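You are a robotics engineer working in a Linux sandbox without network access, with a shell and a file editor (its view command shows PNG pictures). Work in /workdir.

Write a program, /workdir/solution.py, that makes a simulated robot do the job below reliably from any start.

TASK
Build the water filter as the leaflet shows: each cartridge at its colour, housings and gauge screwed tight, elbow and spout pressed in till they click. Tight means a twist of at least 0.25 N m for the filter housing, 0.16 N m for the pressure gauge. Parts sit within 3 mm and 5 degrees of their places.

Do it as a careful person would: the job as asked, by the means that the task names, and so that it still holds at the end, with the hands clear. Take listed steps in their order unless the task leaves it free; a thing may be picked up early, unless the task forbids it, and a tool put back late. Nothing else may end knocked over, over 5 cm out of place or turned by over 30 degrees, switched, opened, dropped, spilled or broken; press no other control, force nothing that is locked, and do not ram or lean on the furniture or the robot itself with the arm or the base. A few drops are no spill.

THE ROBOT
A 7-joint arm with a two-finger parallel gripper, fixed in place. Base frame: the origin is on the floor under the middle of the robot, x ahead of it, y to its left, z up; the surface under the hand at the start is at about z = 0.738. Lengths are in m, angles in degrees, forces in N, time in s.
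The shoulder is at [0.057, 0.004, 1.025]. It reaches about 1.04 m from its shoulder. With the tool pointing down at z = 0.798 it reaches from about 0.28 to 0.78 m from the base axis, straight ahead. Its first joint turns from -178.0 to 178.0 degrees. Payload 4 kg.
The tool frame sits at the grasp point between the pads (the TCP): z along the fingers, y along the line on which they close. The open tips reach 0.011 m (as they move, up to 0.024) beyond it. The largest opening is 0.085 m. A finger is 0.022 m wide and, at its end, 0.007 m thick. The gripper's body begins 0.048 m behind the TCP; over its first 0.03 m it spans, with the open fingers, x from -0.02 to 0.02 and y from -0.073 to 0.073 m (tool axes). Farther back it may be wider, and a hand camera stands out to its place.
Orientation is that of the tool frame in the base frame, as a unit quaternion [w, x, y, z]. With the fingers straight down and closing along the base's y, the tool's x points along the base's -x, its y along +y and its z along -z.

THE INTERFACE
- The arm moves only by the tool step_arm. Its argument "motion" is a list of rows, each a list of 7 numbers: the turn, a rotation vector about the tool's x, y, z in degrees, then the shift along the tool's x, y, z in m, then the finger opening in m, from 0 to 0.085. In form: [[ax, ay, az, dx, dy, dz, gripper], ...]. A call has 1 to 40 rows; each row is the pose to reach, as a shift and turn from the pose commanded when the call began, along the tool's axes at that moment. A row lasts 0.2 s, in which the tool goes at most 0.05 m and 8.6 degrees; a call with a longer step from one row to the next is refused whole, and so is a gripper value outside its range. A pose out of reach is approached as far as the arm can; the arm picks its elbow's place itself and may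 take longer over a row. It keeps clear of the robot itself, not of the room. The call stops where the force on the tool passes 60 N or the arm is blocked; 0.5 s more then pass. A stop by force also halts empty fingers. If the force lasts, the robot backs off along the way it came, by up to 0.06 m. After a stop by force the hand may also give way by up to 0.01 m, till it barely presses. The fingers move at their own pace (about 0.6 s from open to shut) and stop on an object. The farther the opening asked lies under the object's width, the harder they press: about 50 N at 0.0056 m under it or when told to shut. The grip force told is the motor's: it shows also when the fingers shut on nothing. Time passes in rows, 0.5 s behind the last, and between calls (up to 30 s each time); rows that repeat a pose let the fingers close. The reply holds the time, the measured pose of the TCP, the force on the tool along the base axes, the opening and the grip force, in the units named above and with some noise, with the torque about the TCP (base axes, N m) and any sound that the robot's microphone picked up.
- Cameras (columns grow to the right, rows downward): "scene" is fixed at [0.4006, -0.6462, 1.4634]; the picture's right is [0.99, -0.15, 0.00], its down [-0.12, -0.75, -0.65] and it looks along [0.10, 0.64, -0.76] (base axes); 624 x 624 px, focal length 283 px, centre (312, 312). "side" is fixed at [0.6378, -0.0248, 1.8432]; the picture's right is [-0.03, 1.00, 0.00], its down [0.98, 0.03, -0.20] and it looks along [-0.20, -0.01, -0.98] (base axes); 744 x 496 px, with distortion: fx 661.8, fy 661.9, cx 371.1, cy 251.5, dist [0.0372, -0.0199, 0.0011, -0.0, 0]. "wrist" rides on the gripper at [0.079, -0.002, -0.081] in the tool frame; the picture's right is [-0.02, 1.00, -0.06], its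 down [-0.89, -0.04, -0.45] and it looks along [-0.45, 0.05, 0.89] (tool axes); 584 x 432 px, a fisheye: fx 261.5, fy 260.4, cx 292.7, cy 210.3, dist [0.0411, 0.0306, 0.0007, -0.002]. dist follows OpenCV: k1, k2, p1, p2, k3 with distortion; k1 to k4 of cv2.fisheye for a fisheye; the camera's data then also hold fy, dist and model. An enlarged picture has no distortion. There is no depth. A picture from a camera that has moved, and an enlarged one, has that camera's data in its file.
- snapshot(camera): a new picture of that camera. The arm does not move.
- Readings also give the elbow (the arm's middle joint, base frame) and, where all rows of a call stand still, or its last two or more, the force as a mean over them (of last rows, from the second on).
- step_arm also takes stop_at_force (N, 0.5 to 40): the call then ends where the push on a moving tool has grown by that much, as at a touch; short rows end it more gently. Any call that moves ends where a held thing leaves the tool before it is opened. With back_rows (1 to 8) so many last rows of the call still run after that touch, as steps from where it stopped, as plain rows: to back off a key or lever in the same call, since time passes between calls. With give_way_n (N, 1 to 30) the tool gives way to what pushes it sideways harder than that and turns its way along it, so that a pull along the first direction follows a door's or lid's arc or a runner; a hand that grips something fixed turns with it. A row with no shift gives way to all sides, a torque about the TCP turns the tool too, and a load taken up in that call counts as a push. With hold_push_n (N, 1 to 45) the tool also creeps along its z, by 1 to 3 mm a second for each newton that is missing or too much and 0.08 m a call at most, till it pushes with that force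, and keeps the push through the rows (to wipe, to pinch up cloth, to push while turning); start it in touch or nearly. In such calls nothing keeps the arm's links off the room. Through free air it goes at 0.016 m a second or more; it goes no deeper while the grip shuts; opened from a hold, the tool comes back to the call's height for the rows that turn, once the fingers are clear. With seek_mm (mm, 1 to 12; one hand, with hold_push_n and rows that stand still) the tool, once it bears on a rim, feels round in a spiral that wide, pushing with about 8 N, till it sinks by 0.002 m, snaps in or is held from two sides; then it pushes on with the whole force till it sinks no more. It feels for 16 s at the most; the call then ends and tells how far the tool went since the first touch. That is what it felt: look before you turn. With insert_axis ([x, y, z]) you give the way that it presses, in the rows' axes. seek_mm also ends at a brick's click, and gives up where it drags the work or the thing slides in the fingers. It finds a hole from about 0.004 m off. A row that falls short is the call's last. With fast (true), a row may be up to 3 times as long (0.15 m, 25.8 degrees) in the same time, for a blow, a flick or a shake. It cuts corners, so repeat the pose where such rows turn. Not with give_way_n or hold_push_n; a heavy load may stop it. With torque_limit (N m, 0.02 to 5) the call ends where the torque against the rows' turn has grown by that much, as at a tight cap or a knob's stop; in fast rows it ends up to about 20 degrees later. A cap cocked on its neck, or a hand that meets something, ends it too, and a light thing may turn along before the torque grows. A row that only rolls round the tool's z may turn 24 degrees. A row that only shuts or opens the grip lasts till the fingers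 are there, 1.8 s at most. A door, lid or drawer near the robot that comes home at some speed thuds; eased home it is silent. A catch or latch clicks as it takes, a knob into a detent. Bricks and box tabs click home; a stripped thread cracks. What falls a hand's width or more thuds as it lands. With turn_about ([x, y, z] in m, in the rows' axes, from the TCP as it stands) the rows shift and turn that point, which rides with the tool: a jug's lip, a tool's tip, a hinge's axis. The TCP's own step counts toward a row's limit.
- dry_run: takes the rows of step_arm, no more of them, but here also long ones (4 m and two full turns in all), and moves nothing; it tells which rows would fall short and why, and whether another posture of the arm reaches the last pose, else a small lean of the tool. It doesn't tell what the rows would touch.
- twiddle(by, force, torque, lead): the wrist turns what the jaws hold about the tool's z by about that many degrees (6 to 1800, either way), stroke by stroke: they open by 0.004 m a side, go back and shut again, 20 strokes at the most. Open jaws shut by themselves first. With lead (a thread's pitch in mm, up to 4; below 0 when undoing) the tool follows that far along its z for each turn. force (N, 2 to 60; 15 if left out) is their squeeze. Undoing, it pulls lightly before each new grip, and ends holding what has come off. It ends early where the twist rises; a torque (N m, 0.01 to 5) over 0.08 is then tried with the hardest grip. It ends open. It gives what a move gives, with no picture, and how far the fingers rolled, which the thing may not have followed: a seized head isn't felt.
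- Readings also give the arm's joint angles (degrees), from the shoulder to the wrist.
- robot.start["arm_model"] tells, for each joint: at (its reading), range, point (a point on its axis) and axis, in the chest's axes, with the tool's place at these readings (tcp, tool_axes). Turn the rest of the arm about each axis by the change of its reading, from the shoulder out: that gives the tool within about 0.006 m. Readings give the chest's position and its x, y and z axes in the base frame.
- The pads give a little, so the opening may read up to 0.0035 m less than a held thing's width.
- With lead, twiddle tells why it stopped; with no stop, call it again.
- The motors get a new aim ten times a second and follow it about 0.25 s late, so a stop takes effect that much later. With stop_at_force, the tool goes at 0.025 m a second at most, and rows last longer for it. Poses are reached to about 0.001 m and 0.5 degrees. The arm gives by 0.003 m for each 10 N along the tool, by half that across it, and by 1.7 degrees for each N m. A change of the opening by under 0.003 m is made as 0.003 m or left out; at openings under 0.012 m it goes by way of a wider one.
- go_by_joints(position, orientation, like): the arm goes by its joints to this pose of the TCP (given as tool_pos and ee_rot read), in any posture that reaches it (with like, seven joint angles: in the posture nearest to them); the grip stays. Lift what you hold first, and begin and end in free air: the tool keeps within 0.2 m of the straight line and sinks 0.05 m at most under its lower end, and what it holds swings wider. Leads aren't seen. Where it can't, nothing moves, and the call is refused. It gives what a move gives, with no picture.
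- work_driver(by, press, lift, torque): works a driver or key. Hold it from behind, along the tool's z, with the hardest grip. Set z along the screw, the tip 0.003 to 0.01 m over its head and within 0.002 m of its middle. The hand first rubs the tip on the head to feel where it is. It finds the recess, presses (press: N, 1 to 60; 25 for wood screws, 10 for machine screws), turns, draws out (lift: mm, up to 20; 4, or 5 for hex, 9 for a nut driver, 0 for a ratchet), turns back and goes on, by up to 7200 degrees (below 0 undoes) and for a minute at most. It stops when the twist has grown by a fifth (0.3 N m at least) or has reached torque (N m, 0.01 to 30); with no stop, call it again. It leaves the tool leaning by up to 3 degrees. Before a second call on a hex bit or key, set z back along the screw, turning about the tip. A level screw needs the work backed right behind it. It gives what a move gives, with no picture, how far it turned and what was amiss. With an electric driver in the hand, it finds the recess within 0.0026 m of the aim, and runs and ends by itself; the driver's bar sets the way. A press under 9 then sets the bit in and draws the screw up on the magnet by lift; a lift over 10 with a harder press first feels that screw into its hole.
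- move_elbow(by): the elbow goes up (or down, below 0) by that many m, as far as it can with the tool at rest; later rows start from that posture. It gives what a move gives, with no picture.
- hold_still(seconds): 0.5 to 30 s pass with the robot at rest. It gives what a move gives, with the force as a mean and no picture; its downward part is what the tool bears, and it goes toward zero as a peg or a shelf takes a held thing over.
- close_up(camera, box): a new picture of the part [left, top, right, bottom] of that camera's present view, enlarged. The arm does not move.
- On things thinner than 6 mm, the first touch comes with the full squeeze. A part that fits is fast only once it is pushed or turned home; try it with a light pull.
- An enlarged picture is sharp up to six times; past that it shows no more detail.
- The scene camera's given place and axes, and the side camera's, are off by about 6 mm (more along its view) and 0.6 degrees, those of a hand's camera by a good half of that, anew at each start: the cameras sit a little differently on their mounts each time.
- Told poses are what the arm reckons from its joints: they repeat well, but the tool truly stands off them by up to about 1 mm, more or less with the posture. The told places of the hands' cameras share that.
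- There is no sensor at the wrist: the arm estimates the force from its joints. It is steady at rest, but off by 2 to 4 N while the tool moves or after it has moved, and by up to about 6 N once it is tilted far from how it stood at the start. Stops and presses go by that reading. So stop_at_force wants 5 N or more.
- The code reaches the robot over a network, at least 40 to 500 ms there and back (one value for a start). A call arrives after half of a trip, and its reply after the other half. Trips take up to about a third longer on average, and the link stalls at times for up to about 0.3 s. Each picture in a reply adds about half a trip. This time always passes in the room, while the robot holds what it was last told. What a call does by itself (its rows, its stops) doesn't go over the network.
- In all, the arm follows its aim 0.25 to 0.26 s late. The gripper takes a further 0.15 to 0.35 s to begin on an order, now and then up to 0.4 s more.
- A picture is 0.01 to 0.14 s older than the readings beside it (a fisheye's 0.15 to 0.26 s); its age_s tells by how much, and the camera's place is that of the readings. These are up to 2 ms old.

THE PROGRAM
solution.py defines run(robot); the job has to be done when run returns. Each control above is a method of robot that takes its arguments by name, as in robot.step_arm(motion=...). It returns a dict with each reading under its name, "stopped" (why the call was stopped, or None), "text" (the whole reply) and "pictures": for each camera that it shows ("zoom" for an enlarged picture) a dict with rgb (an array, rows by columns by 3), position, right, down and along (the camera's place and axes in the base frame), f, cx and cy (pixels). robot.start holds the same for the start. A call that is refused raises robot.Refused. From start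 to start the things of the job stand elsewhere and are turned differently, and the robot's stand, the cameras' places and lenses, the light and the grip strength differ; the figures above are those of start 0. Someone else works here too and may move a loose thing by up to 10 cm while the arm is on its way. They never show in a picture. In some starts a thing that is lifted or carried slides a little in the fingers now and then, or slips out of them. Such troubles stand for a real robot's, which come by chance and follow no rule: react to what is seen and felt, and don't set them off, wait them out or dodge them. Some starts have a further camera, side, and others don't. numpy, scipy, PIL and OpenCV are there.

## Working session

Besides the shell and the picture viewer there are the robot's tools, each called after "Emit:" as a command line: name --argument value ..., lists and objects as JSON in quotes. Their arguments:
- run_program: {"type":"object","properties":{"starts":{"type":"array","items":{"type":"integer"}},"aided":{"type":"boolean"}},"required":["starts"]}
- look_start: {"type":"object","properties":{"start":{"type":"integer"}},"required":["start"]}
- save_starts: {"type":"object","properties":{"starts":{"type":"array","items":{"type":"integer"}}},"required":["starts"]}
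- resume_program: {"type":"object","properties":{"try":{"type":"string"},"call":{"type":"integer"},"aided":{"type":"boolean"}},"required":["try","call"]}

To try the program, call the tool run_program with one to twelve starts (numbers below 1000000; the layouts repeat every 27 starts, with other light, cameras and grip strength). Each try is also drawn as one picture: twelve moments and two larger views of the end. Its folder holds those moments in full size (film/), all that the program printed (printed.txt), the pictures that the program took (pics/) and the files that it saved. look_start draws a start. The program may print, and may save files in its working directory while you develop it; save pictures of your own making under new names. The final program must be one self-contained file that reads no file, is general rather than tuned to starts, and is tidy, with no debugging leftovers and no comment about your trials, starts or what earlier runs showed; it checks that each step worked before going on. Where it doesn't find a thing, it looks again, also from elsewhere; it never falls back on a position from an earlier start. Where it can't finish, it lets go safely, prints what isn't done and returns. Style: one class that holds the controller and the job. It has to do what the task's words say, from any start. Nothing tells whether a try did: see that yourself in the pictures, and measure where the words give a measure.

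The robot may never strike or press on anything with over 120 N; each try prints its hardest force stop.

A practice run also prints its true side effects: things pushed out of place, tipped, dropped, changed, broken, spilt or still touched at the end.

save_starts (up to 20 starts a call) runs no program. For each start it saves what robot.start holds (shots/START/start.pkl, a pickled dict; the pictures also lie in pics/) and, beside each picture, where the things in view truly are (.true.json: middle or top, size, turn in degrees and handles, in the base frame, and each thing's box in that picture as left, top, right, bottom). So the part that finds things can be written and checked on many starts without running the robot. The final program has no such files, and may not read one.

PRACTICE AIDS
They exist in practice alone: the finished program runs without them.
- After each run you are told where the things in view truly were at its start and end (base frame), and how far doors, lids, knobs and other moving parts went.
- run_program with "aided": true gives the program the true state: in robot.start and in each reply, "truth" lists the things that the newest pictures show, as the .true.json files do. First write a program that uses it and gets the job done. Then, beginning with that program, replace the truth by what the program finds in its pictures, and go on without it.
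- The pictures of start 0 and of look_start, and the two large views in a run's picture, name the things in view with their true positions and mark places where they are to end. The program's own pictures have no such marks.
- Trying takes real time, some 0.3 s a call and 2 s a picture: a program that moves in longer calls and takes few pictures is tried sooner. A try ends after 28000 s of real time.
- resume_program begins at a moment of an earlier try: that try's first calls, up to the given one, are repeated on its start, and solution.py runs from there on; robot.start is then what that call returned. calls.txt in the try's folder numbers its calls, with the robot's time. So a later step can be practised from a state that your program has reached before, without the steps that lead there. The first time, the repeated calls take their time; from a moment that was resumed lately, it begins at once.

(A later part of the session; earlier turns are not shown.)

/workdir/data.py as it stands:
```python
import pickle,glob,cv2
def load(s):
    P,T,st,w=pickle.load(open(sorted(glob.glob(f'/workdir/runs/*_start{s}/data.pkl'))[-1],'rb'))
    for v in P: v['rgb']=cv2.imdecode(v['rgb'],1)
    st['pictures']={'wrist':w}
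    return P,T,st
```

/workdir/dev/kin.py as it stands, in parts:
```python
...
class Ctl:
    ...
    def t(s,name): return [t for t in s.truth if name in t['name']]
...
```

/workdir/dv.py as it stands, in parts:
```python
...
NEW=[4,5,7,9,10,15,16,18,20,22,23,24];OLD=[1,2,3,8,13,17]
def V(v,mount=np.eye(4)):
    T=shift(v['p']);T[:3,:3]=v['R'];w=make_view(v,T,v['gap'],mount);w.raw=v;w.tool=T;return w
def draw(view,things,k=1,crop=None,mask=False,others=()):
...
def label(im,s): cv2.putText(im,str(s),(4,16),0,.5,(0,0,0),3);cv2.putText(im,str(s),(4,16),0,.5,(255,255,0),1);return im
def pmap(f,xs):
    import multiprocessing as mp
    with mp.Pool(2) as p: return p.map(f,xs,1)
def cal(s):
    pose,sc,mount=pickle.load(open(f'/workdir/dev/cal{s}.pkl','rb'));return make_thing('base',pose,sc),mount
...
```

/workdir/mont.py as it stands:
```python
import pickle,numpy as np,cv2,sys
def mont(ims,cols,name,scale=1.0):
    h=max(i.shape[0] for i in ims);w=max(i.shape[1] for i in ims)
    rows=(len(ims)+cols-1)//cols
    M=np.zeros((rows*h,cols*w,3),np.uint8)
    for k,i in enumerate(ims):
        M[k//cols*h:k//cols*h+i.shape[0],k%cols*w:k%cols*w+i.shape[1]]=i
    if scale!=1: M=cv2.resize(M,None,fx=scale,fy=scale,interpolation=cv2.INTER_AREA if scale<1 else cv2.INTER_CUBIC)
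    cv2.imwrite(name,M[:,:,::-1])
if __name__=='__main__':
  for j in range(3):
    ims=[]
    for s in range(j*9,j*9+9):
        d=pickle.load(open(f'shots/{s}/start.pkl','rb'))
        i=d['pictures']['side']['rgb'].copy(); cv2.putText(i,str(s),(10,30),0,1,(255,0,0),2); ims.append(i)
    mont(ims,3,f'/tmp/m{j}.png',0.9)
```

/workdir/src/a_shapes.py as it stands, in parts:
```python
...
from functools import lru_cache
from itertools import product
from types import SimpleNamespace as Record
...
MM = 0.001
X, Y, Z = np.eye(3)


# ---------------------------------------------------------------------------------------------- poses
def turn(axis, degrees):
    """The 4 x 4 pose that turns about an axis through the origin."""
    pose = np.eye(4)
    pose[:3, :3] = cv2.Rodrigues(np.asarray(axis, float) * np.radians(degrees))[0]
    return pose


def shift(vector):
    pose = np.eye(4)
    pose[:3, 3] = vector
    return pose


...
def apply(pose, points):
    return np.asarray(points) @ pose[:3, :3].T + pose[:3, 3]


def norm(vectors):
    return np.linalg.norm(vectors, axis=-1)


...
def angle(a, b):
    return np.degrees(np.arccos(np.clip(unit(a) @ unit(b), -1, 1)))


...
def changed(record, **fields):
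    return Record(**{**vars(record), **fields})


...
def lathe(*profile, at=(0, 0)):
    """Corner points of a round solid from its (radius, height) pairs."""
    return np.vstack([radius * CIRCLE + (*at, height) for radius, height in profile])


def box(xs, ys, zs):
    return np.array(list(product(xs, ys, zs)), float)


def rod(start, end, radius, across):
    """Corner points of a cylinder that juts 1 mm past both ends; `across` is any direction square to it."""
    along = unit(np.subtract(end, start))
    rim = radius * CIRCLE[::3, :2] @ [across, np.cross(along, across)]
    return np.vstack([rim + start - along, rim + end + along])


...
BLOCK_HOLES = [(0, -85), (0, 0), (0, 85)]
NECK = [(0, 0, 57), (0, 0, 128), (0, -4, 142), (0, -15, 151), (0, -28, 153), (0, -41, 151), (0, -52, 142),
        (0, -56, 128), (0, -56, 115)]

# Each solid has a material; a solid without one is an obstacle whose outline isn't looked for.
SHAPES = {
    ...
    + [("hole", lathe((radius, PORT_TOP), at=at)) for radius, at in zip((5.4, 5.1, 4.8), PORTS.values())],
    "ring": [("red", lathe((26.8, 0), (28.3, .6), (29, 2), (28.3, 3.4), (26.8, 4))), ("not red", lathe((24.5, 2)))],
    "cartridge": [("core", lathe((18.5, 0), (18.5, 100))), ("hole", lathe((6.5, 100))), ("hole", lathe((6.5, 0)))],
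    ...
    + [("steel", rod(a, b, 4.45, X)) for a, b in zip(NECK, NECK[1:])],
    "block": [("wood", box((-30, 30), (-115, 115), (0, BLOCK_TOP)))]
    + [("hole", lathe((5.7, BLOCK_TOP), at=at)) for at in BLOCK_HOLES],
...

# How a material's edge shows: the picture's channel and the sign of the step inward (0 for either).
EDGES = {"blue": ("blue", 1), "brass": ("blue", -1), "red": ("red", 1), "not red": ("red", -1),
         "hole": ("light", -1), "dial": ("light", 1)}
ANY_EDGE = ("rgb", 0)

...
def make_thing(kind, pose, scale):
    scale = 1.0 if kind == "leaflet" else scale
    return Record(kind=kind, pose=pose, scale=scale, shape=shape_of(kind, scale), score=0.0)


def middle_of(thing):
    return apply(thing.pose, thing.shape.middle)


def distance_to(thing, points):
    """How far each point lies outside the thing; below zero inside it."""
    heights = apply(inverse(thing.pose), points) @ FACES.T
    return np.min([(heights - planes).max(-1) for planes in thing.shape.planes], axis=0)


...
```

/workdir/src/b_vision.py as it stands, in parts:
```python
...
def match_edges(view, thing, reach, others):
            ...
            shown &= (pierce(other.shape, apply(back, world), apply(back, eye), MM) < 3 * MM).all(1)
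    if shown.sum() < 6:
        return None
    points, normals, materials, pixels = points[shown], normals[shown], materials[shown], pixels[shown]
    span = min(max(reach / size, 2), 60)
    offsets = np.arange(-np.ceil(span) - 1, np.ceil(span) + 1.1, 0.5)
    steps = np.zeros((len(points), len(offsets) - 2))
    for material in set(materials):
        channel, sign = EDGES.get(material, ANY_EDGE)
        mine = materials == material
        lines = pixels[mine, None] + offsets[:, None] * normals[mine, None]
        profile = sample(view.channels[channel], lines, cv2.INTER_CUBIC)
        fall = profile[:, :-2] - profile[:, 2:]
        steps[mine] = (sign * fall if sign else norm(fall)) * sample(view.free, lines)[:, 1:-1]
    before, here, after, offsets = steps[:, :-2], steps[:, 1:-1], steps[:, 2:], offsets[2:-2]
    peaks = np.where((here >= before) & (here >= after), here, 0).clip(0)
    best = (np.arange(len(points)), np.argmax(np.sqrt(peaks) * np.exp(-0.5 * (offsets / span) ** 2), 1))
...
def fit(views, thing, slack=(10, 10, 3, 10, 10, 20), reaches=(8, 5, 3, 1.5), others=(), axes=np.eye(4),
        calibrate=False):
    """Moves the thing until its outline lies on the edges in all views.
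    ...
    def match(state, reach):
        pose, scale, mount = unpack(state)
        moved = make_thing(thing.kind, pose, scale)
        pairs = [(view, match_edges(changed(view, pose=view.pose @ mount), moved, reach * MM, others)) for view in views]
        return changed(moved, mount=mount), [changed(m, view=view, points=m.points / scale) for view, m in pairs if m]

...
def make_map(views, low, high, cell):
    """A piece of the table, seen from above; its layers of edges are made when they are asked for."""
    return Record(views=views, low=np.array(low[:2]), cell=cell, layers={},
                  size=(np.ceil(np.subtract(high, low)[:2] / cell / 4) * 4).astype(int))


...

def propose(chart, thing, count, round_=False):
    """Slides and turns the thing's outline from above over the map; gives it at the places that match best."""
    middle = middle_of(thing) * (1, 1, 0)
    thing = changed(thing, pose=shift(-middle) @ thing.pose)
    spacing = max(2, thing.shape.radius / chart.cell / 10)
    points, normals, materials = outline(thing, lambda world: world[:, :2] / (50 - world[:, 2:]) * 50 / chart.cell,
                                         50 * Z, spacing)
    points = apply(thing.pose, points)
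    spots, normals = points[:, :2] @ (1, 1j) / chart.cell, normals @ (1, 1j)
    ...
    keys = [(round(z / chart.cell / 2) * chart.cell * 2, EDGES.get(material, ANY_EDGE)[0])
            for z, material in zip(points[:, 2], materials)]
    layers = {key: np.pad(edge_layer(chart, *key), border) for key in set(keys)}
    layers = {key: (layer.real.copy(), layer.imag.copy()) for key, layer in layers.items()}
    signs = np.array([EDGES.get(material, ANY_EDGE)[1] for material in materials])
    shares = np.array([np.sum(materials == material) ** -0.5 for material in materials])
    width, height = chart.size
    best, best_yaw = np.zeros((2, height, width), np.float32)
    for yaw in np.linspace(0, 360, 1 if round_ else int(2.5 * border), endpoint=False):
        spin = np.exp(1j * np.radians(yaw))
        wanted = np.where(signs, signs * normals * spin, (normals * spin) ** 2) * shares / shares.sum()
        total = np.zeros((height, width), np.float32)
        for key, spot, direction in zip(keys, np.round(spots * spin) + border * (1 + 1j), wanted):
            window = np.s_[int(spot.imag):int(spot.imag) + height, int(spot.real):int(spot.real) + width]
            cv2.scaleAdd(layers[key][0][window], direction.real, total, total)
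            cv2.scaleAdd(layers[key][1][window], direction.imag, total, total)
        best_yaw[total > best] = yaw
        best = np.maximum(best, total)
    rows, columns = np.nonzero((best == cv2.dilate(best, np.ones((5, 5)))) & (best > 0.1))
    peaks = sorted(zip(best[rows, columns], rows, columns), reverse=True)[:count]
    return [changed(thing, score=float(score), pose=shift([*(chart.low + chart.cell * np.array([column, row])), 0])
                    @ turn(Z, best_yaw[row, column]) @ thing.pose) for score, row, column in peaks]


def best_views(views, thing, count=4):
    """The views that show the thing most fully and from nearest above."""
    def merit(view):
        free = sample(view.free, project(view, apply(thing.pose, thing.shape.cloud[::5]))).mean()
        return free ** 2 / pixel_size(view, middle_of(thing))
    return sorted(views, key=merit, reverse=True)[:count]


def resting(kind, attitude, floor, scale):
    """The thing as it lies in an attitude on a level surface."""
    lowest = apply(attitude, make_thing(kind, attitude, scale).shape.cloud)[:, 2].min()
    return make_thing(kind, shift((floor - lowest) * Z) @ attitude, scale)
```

View /tmp/a.png

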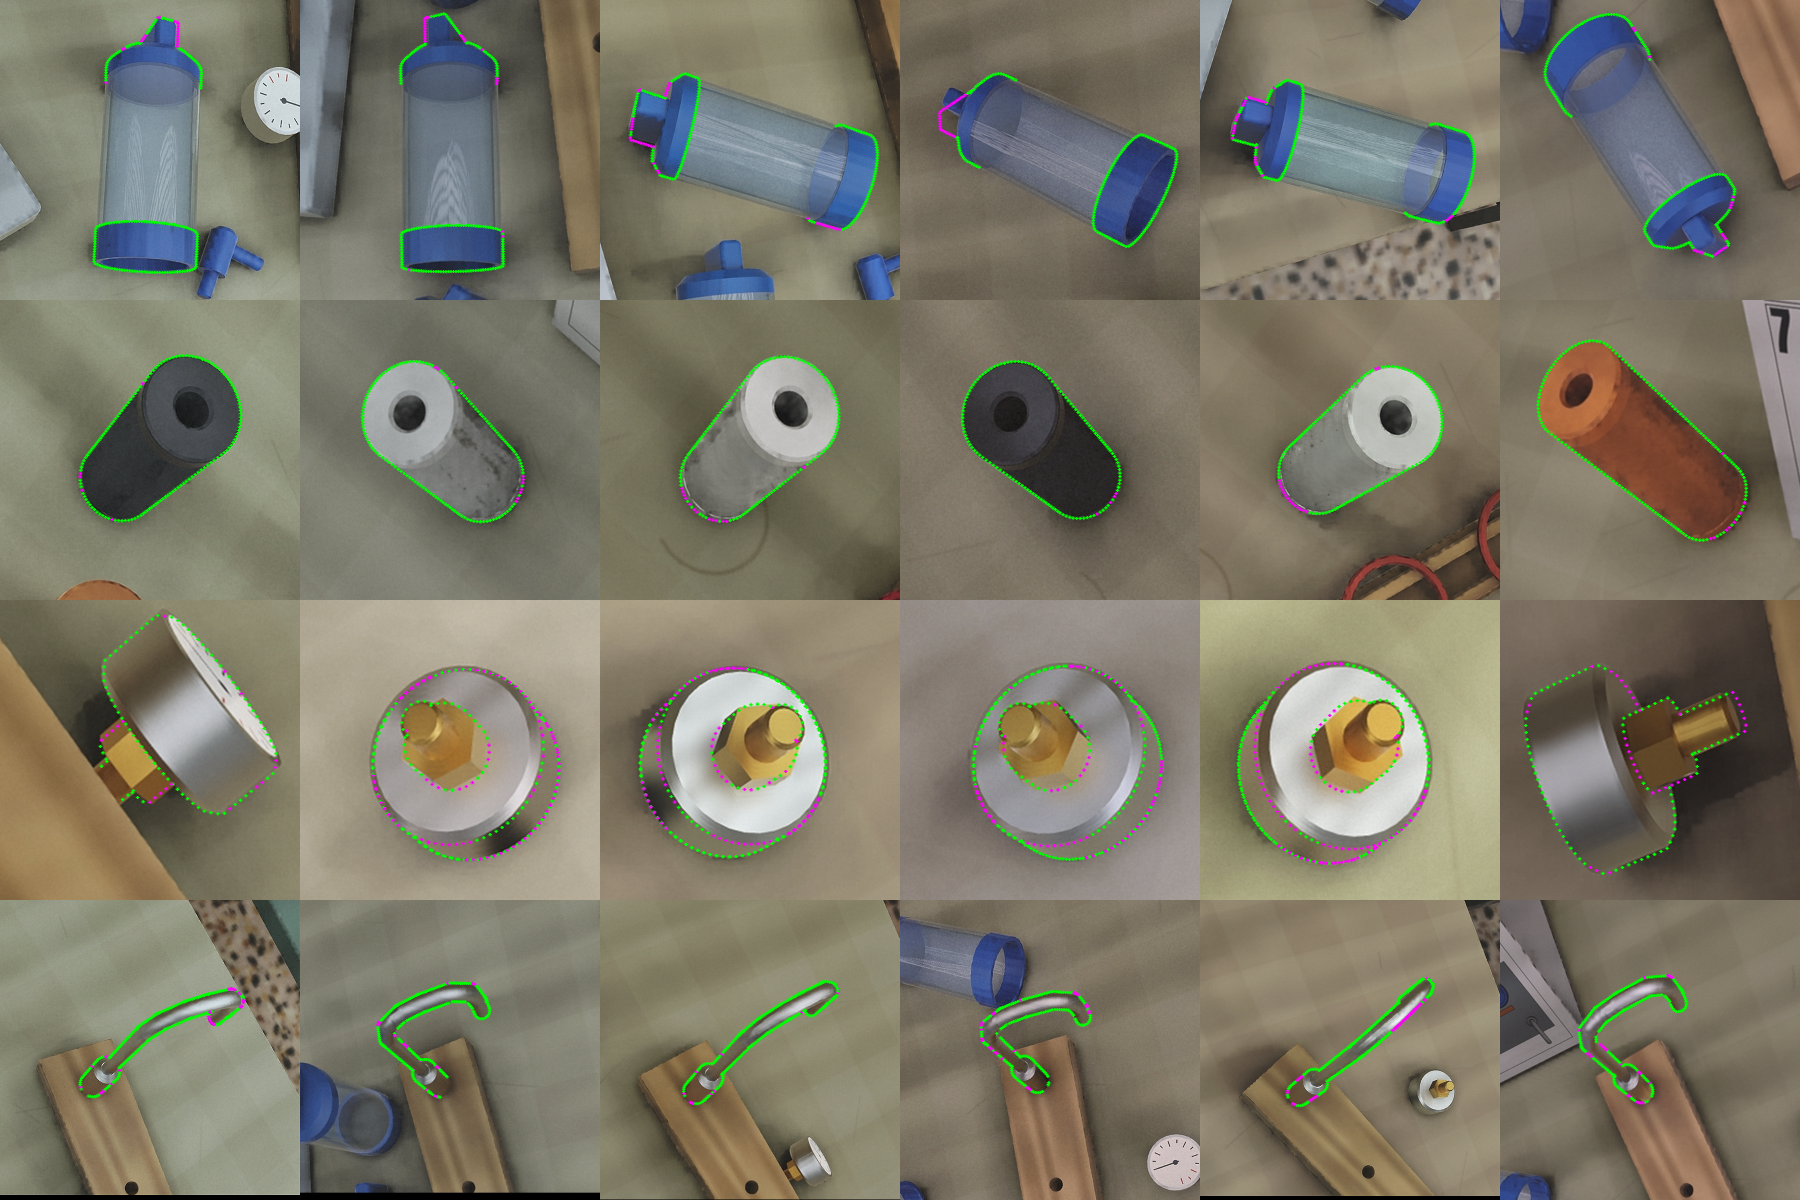

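```bash
cd /workdir && python - <<'E'
s=open('/workdir/src/a_shapes.py').read()
a=s.index('    "ring": [');b=s.index('    "block": [')
s=s[:a]+'''    "ring": [("red", lathe((27.5, 0), (28.9, 1), (28.9, 3), (27.5, 4))), ("not red", lathe((24.4, 2)))],
    "cartridge": [("core", lathe((17.3, 0), (18.9, 1.3), (18.9, 98.7), (17.3, 100))),
                  ("hole", lathe((6.5, 0.7))), ("hole", lathe((6.5, 99.3)))],
    "housing": [("blue", lathe((28.3, 0), (28.3, 18))), (None, lathe((26.8, 18), (26.8, 102))),
                ("blue", lathe((26.8, 102), (26.8, 109.2), (20.8, 115))),
                ("blue", box((-19.5, 19.5), (-5.6, 5.6), (114, 130)))],
    "gauge": [("steel", lathe((18, 22.8), (20, 24.8), (20, 38.4))), ("dial", lathe((19.9, 38.4))),
              ("hole", lathe((1.8, 40))), ("back", lathe((18, 22.8))),
              ("brass", lathe((4.2, 0), (4.2, 14))), ("brass", lathe((8.2, 13), (8.2, 22.8)))],
    "elbow": [("blue", lathe((8.75, 15.5), (8.75, 41.8), (6, 44.6))), ("blue", lathe((4.5, 0), (4.5, 17))),
              ("blue", rod((-6, 0, 34.5), (-31, 0, 34.5), 4.3, Y))],
    "spout": [("steel", lathe((9, 17), (9, 57), (6, 59))), ("steel", lathe((4.4, 0), (4.4, 19)))]
    + [("steel", rod(a, b, 4.45, X)) for a, b in zip(NECK, NECK[1:])],
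'''+s[b:]
a=s.index('NECK = ');b=s.index('# Each solid has a material')
s=s[:a]+'''NECK = [(0, 0, 57), (0, 0, 129.5), (0, -4.8, 142.6), (0, -17, 151), (0, -29, 153), (0, -45.4, 151.8),
        (0, -54.5, 143.6), (0, -56, 130), (0, -56, 118.5)]

'''+s[b:]
open('/workdir/src/a_shapes.py','w').write(s)
s=open('/workdir/src/b_vision.py').read()
s=s.replace("        moved = make_thing(thing.kind, pose, scale)\n","        moved = make_thing(thing.kind, pose, scale) if calibrate else changed(thing, pose=pose)\n")
s=s.replace("def propose(chart, thing, count, round_=False):","def propose(chart, thing, count, others=()):")
s=s.replace("    for yaw in np.linspace(0, 360, 1 if round_ else","    is_round = thing.kind in ROUND and abs(thing.pose[2, 2]) > 0.99\n    for yaw in np.linspace(0, 360, 1 if is_round else")
a=s.index("    peaks = sorted(zip(best[rows");b=s.index("def best_views")
s=s[:a]+'''    peaks = (changed(thing, hint=float(score), pose=shift([*(chart.low + chart.cell * np.array([column, row])), 0])
                     @ turn(Z, best_yaw[row, column]) @ thing.pose)
             for score, row, column in sorted(zip(best[rows, columns], rows, columns), reverse=True))
    return list(islice((peak for peak in peaks if is_possible(peak, others)), count))


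def is_possible(thing, others):
    """Whether the thing is within the work area and not inside another one."""
    offset = (middle_of(thing) - SHOULDER)[:2]
    if thing.kind == "leaflet" and angle(thing.pose[:2, 1], offset) > 70:
        return False
    cores = apply(thing.pose, [corners.mean(0) for corners in thing.shape.corners] + [thing.shape.middle])
    return 0.2 < norm(offset) < 1.05 and not any(
        np.mean(distance_to(other, cores) < 0) > 0.3 or distance_to(thing, middle_of(other)) < 0
        for other in others if other.kind != "ring" or thing.kind == "ring")


'''+s[b:]
s+='''

def attitudes(kind):
    """The ways in which a thing can lie on a level surface."""
    upright, lying, inverted = np.eye(4), turn(Y, 90), turn(Y, 180)
    return {"cartridge": [upright, lying], "housing": [upright, lying @ turn(Z, 45)],
            "gauge": [upright, lying, turn(Y, 56), inverted],
            "elbow": [turn(X, 90 * side) @ turn(Z, 9 * side) for side in (1, -1)],
            "spout": [turn(Y, 92.5 * side) for side in (1, -1)]}.get(kind, [upright])


def settle(views, guesses, others):
    """Fits each guess in the views that show it best; gives the distinct results, the most credible first."""
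    fitted = []
    for guess in guesses:
        spins = (0, 45, 90, 135) if guess.kind == "housing" else (0,)
        tilt = 3 if guess.kind in PARTS else 0.3
        chosen = best_views(views, guess)
        fitted += [fit(chosen, changed(guess, pose=guess.pose @ turn(Z, spin)), (5, 5, 2, tilt, tilt, 10), (7, 5, 3, 2),
                       others) for spin in spins]
    distinct = []
    for thing in sorted(fitted, key=lambda thing: -thing.score * np.sqrt(thing.hint)):
        if is_possible(thing, [*others, *distinct]):
            distinct.append(thing)
    return distinct
'''
open('/workdir/src/b_vision.py','w').write(s)
s=open('/workdir/src/a_shapes.py').read()
s=s.replace("from itertools import product","from itertools import islice, product").replace("score=0.0)","score=0.0, hint=0.6)")
s=s.replace("# How a material's edge shows",'''PARTS = {"ring": 3, "cartridge": 3, "housing": 3, "gauge": 1, "elbow": 1, "spout": 1}
ROUND = ("ring", "cartridge", "housing", "gauge")

# How a material's edge shows''').replace("X, Y, Z = np.eye(3)\n","X, Y, Z = np.eye(3)\nSHOULDER = np.array([0.06, 0, 1.025])\n")
open('/workdir/src/a_shapes.py','w').write(s)
E
cat > /tmp/t6.py <<'E'
from dv import *
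def go(s):
    P,T,st=load(s);b,m=cal(s);sv=[V(v,m) for v in P if v['tag']=='survey'];z=b.pose[2,3];out=f'{s:2d} ';t0=time.time()
    fine=make_map(sv,(.2,-.6),(1.05,.85),.003);coarse=make_map(sv,(.2,-.6),(1.2,.85),.006);known=[b]
    for kind in ('leaflet','block','housing','cartridge','ring','elbow','spout','gauge'):
        C=[p for A in attitudes(kind) for p in propose(coarse if kind=='leaflet' else fine,resting(kind,A,z+17*(kind=='ring')*MM*b.scale,b.scale),8,known)]
        if kind in('gauge','spout'):
            blk=known[2];C+=[make_thing(kind,blk.pose@shift(np.array([*h,8 if kind=='spout' else 13])*MM*b.scale)@turn(Z,a)@turn(X,4*(kind=='spout')),b.scale) for h in BLOCK_HOLES for a in (range(0,360,15) if kind=='spout' else (0,))]
        G=settle(sv,C,known);n=PARTS.get(kind,1);known+=G[:n]
        tt=[t for t in T if kind in t['name']]
        out+=f'{kind[:2]} '+' '.join(f"{'+' if min([norm(middle_of(f)-t['centre'])+abs(angle(f.pose[:3,2],Z)-t['tilt'])*.0005 for t in tt]+[9])<.012 else '-'}{f.hint*100:.0f}/{f.score*100:.0f}" for f in G[n-1:n+1])+' | '
    return out+f'{time.time()-t0:.0f}s'
print('\n'.join(pmap(go,NEW+OLD)))
E
./py /tmp/t6.py
```

```text
 4 le +54/66 -30/56 | bl +67/71 -33/34 | ho +49/70 -37/38 | ca +86/71 -45/51 | ri +74/55 -17/17 | el +81/70 -27/17 | sp +60/60 -60/37 | ga +87/77 -30/43 | 12s
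 5 le +39/82 -29/26 | bl +59/54 -34/32 | ho +35/61 -39/22 | ca +83/66 -38/54 | ri +75/45 -14/16 | el +82/65 -30/19 | sp +60/55 -43/46 | ga +86/75 -26/40 | 12s
 7 le +64/74 -49/34 | bl +62/62 -37/34 | ho +53/61 -42/39 | ca +91/72 -38/47 | ri +55/58 -12/16 | el +80/67 -35/18 | sp +60/62 -44/45 | ga +90/72 -28/39 | 12s
 9 le +53/82 -34/26 | bl +66/68 -35/31 | ho +50/66 -43/23 | ca +95/70 -50/51 | ri +67/53 -15/18 | el +82/73 -41/31 | sp +60/54 -60/40 | ga +42/55 -35/38 | 11s
10 le +39/60 -30/58 | bl +64/58 -35/29 | ho +49/63 -36/35 | ca +90/73 -45/51 | ri +61/55 -15/18 | el +82/65 -29/24 | sp +60/64 -38/54 | ga +47/43 -28/35 | 13s
15 le +55/69 -36/24 | bl +62/60 -36/31 | ho +58/55 -47/37 | ca +71/67 -47/51 | ri +57/50 -17/19 | el +82/65 -29/22 | sp +60/67 -51/46 | ga +70/65 -33/44 | 12s
16 le +66/71 -34/30 | bl +66/63 | ho +51/68 -37/45 | ca +79/77 -44/54 | ri +68/48 -16/22 | el +80/74 -32/19 | sp +60/48 -60/36 | ga +85/80 -33/38 | 12s
18 le +70/63 -39/28 | bl +66/63 -40/29 | ho +56/56 -35/34 | ca +78/67 -50/52 | ri +58/54 -18/17 | el +82/66 -22/19 | sp +60/63 -37/49 | ga +57/47 -36/45 | 13s
20 le +62/68 | bl +64/65 -32/25 | ho +49/68 -33/37 | ca +78/71 -35/52 | ri +75/54 -13/14 | el +80/72 -30/23 | sp +60/62 -38/49 | ga +56/41 -24/41 | 13s
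22 le +60/65 -32/60 | bl +64/61 -34/30 | ho +51/67 -37/44 | ca +85/60 -50/45 | ri +62/48 -19/18 | el +78/67 -33/23 | sp +60/50 -34/48 | ga +68/40 -36/34 | 13s
23 le +49/62 -35/58 | bl +41/49 -30/36 | ho -40/36 -31/30 | ca +83/67 -38/41 | ri +62/49 -11/17 | el +82/63 -30/21 | sp +60/54 -45/41 | ga +60/65 -31/35 | 13s
24 le +45/87 -33/59 | bl +65/68 -34/31 | ho +51/68 -32/45 | ca +91/72 -45/54 | ri +61/52 -15/19 | el +81/67 -24/19 | sp +60/60 -41/49 | ga +52/47 -33/36 | 13s
 1 le +42/77 -29/31 | bl +63/63 -32/28 | ho +55/63 -33/41 | ca +73/72 -47/45 | ri +71/53 -19/19 | el +72/63 -39/15 | sp +60/59 -44/41 | ga +60/43 -29/39 | 13s
 2 le +41/88 -27/60 | bl +55/63 -33/29 | ho +53/71 -40/42 | ca +83/69 -34/53 | ri +62/48 -13/16 | el +82/68 -29/26 | sp +60/55 -32/52 | ga -36/35 -34/36 | 12s
 3 le +41/87 -30/46 | bl +64/59 -32/23 | ho +53/69 -33/41 | ca +82/70 -39/47 | ri +67/59 -14/17 | el +83/67 -34/12 | sp +60/59 -41/42 | ga +89/69 -24/37 | 13s
 8 le +40/87 -29/49 | bl +70/59 | ho +44/52 -36/42 | ca +81/72 -51/47 | ri +66/46 -13/23 | el +85/67 -28/31 | sp +60/57 -41/44 | ga +41/60 -32/34 | 12s
13 le +57/63 -30/57 | bl +38/47 -29/27 | ho +44/55 -30/35 | ca +64/75 -34/52 | ri +54/43 -15/16 | el +60/56 -30/10 | sp +60/54 -32/50 | ga +60/73 -60/23 | 12s
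17 le +62/65 -36/33 | bl +64/68 -39/33 | ho +51/62 -38/29 | ca -47/47 -46/45 | ri -20/30 -15/29 | el +80/73 -21/19 | sp +60/67 -48/45 | ga +78/71 -34/40 | 11s
```

```bash
cd /workdir && cat > /tmp/t12.py <<'E'
from dv import *
R=pickle.load(open('/tmp/fits.pkl','rb'));ims=[]
for s,kind,sel in((23,'housing',lambda r:r[7]<10),(2,'gauge',lambda r:1),(22,'gauge',lambda r:1),(9,'gauge',lambda r:1),(17,'cartridge',lambda r:1)):
    P,T,st=load(s);b,m=cal(s);sv=[V(v,m) for v in P if v['tag']=='survey']
    for r in R:
        if r[0]==s and r[1]==kind and sel(r):
            t=make_thing(kind,r[3],b.scale);bv=best_views(sv,t);f=fit(bv,t,(2,2,1,1,1,10),(3,2));c=middle_of(f)
            ch=make_map(sv,c-.1,c+.1,.003)
            print(s,kind,c,round(f.score,2),[[(round(p.hint,2),round(norm(middle_of(p)-c)*1e3)) for p in propose(ch,resting(kind,A,b.pose[2,3],b.scale),2)] for A in attitudes(kind)])
            if s!=17: ims+=[draw(v,[f],crop=220) for v in bv]
mont(ims,8,'/tmp/a.png')
E
./py /tmp/t12.py
```

```text
23 housing [ 0.5887 -0.2051  0.8051] 0.5 [[(0.45, 93), (0.27, 97)], [(0.36, 47), (0.27, 55)]]
2 gauge [ 0.4633 -0.219   0.7624] 0.49 [[(0.18, 23), (0.14, 11)], [(0.28, 3), (0.26, 17)], [(0.21, 51), (0.2, 13)], [(0.2, 7), (0.12, 85)]]
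22 gauge [ 0.5876 -0.4176  0.7595] 0.41 [[(0.27, 4)], [(0.35, 7), (0.34, 10)], [(0.39, 9), (0.19, 120)], [(0.68, 3)]]
9 gauge [ 0.4509 -0.3319  0.7454] 0.47 [[(0.34, 9), (0.19, 26)], [(0.28, 13), (0.27, 29)], [(0.42, 2), (0.31, 19)], [(0.4, 12), (0.18, 26)]]
17 cartridge [0.3179 0.716  0.7796] 0.9 [[(0.67, 2), (0.21, 85)], [(0.29, 31), (0.25, 97)]]
```

View /tmp/a.png

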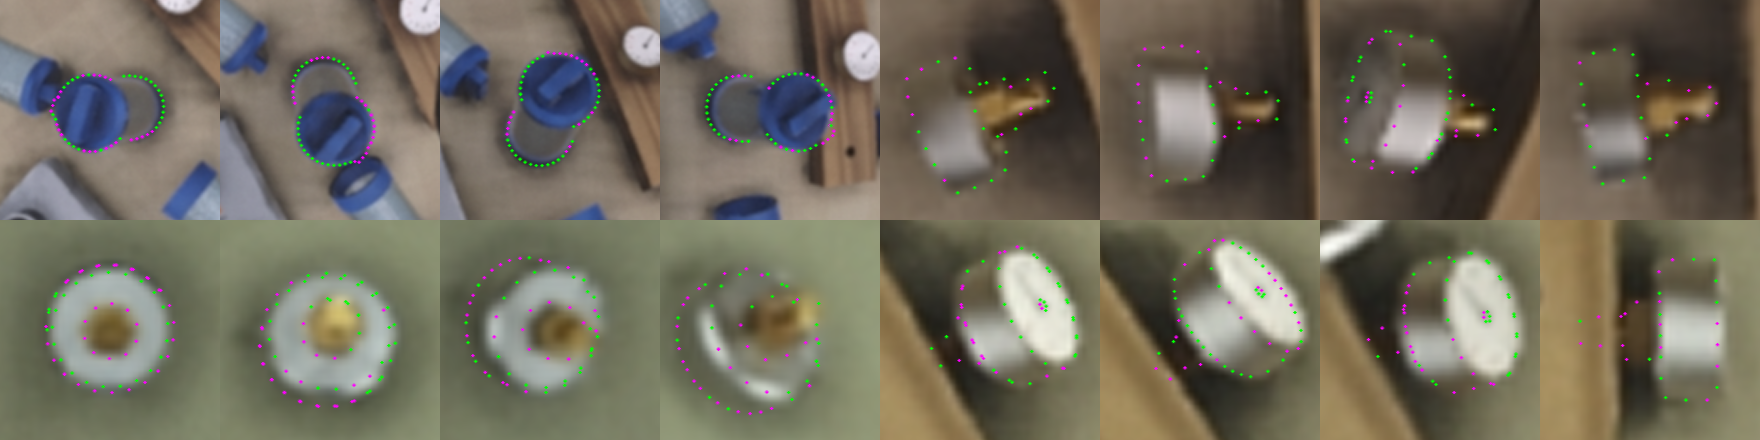

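```bash
cd /workdir && python - <<'E'
s=open('/workdir/src/a_shapes.py').read()
s=s.replace('"housing": [("blue", lathe((28.3, 0)','"housing": [("collar", lathe((28.3, 0)')
s=s.replace('''EDGES = {"blue": ("blue", 1), "brass": ("blue", -1), "red": ("red", 1), "not red": ("red", -1),
         "hole": ("light", -1), "dial": ("light", 1)}
''','''EDGES = {"blue": ("blue", 1), "collar": ("blue", 1), "brass": ("blue", -1), "red": ("red", 1),
         "not red": ("red", -1), "hole": ("light", -1), "dial": ("light", 1)}
EDGES_FROM_ABOVE = {**EDGES, "steel": ("light", 1), "back": ("light", 1)}
''')
open('/workdir/src/a_shapes.py','w').write(s)
s=open('/workdir/src/b_vision.py').read()
a=s.index('def propose');s=s[:a]+s[a:].replace("EDGES.get","EDGES_FROM_ABOVE.get")
open('/workdir/src/b_vision.py','w').write(s)
s=open('/tmp/t6.py').read()
s=s.replace("        out+=f'{kind[:2]} '","        if kind=='gauge': ims=[label(draw(best_views(sv,f)[0],[changed(f,shape=changed(f.shape,radius=.06))],crop=150),f'{s} {f.hint:.2f} {f.score:.2f}') for f in G[:4]]\n        if kind not in('leaflet','block','elbow'): out+=f'{kind[:2]} '")
s=s.replace("s'\nprint('\\n'.join(pmap(go,NEW+OLD)))","s',ims\nO=pmap(go,NEW+OLD);print('\\n'.join(o[0] for o in O));mont(sum([o[1] for o in O],[]),12,'/tmp/a.png')")
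open('/tmp/t6.py','w').write(s)
E
./py /tmp/t6.py
```

```text
 4 ho +50/72 -38/35 | ca +86/71 -45/51 | ri +74/55 -17/17 | sp +60/60 -60/37 | ga +87/77 -31/37 | 13s
 5 ho +55/48 -38/21 | ca +83/66 -38/54 | ri +75/45 -14/16 | sp +60/55 -60/32 | ga +84/75 -26/35 | 12s
 7 ho +54/61 -43/40 | ca +91/72 -38/47 | ri +55/58 -12/16 | sp +60/62 -60/35 | ga +89/72 -25/37 | 13s
 9 ho +50/66 -43/24 | ca +95/70 -50/51 | ri +67/53 -15/18 | sp +60/54 -60/40 | ga +49/55 -24/35 | 13s
10 ho +56/59 -37/35 | ca +90/73 -45/51 | ri +61/55 -15/18 | sp +60/64 -60/29 | ga +43/43 -26/32 | 14s
15 ho +58/55 -48/37 | ca +71/67 -47/51 | ri +57/50 -17/19 | sp +60/67 -28/54 | ga +69/65 -35/36 | 13s
16 ho +51/68 -38/44 | ca +79/77 -44/54 | ri +68/48 -16/22 | sp +60/48 -60/36 | ga +85/80 -60/24 | 13s
18 ho +56/55 -36/33 | ca +78/67 -50/52 | ri +58/54 -18/17 | sp +60/63 -60/37 | ga +57/47 -35/32 | 14s
20 ho +49/69 -34/39 | ca +78/71 -35/52 | ri +75/54 -13/14 | sp +60/62 -60/37 | ga +52/41 -29/37 | 14s
22 ho +51/67 -38/43 | ca +85/60 -50/45 | ri +62/48 -19/18 | sp +60/50 -60/36 | ga +63/40 -30/37 | 13s
23 ho +55/56 -41/36 | ca +83/67 -38/41 | ri +62/49 -11/17 | sp +60/54 -60/33 | ga +60/65 -26/32 | 14s
24 ho +52/68 -33/42 | ca +91/72 -45/54 | ri +61/52 -15/19 | sp +60/60 -60/39 | ga +49/47 -33/35 | 13s
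 1 ho +55/62 -34/38 | ca +73/72 -47/45 | ri +71/53 -19/19 | sp +60/59 -60/30 | ga +58/43 -23/36 | 14s
 2 ho +53/71 -41/41 | ca +83/69 -34/53 | ri +62/48 -13/16 | sp +60/55 -60/33 | ga +38/49 -30/29 | 13s
 3 ho +53/68 -41/40 | ca +82/70 -39/47 | ri +67/59 -14/17 | sp +60/59 -60/30 | ga +89/69 -31/31 | 14s
 8 ho +65/53 -37/41 | ca +81/72 -51/47 | ri +66/46 -13/23 | sp +60/57 -60/36 | ga +48/60 -31/32 | 14s
13 ho +49/62 -31/34 | ca +64/75 -34/52 | ri +54/43 -15/16 | sp +60/54 -60/31 | ga +60/73 -60/23 | 14s
17 ho +51/62 -39/31 | ca -47/47 -46/45 | ri -20/30 -15/29 | sp +60/67 -60/40 | ga +78/71 -32/40 | 13s
```

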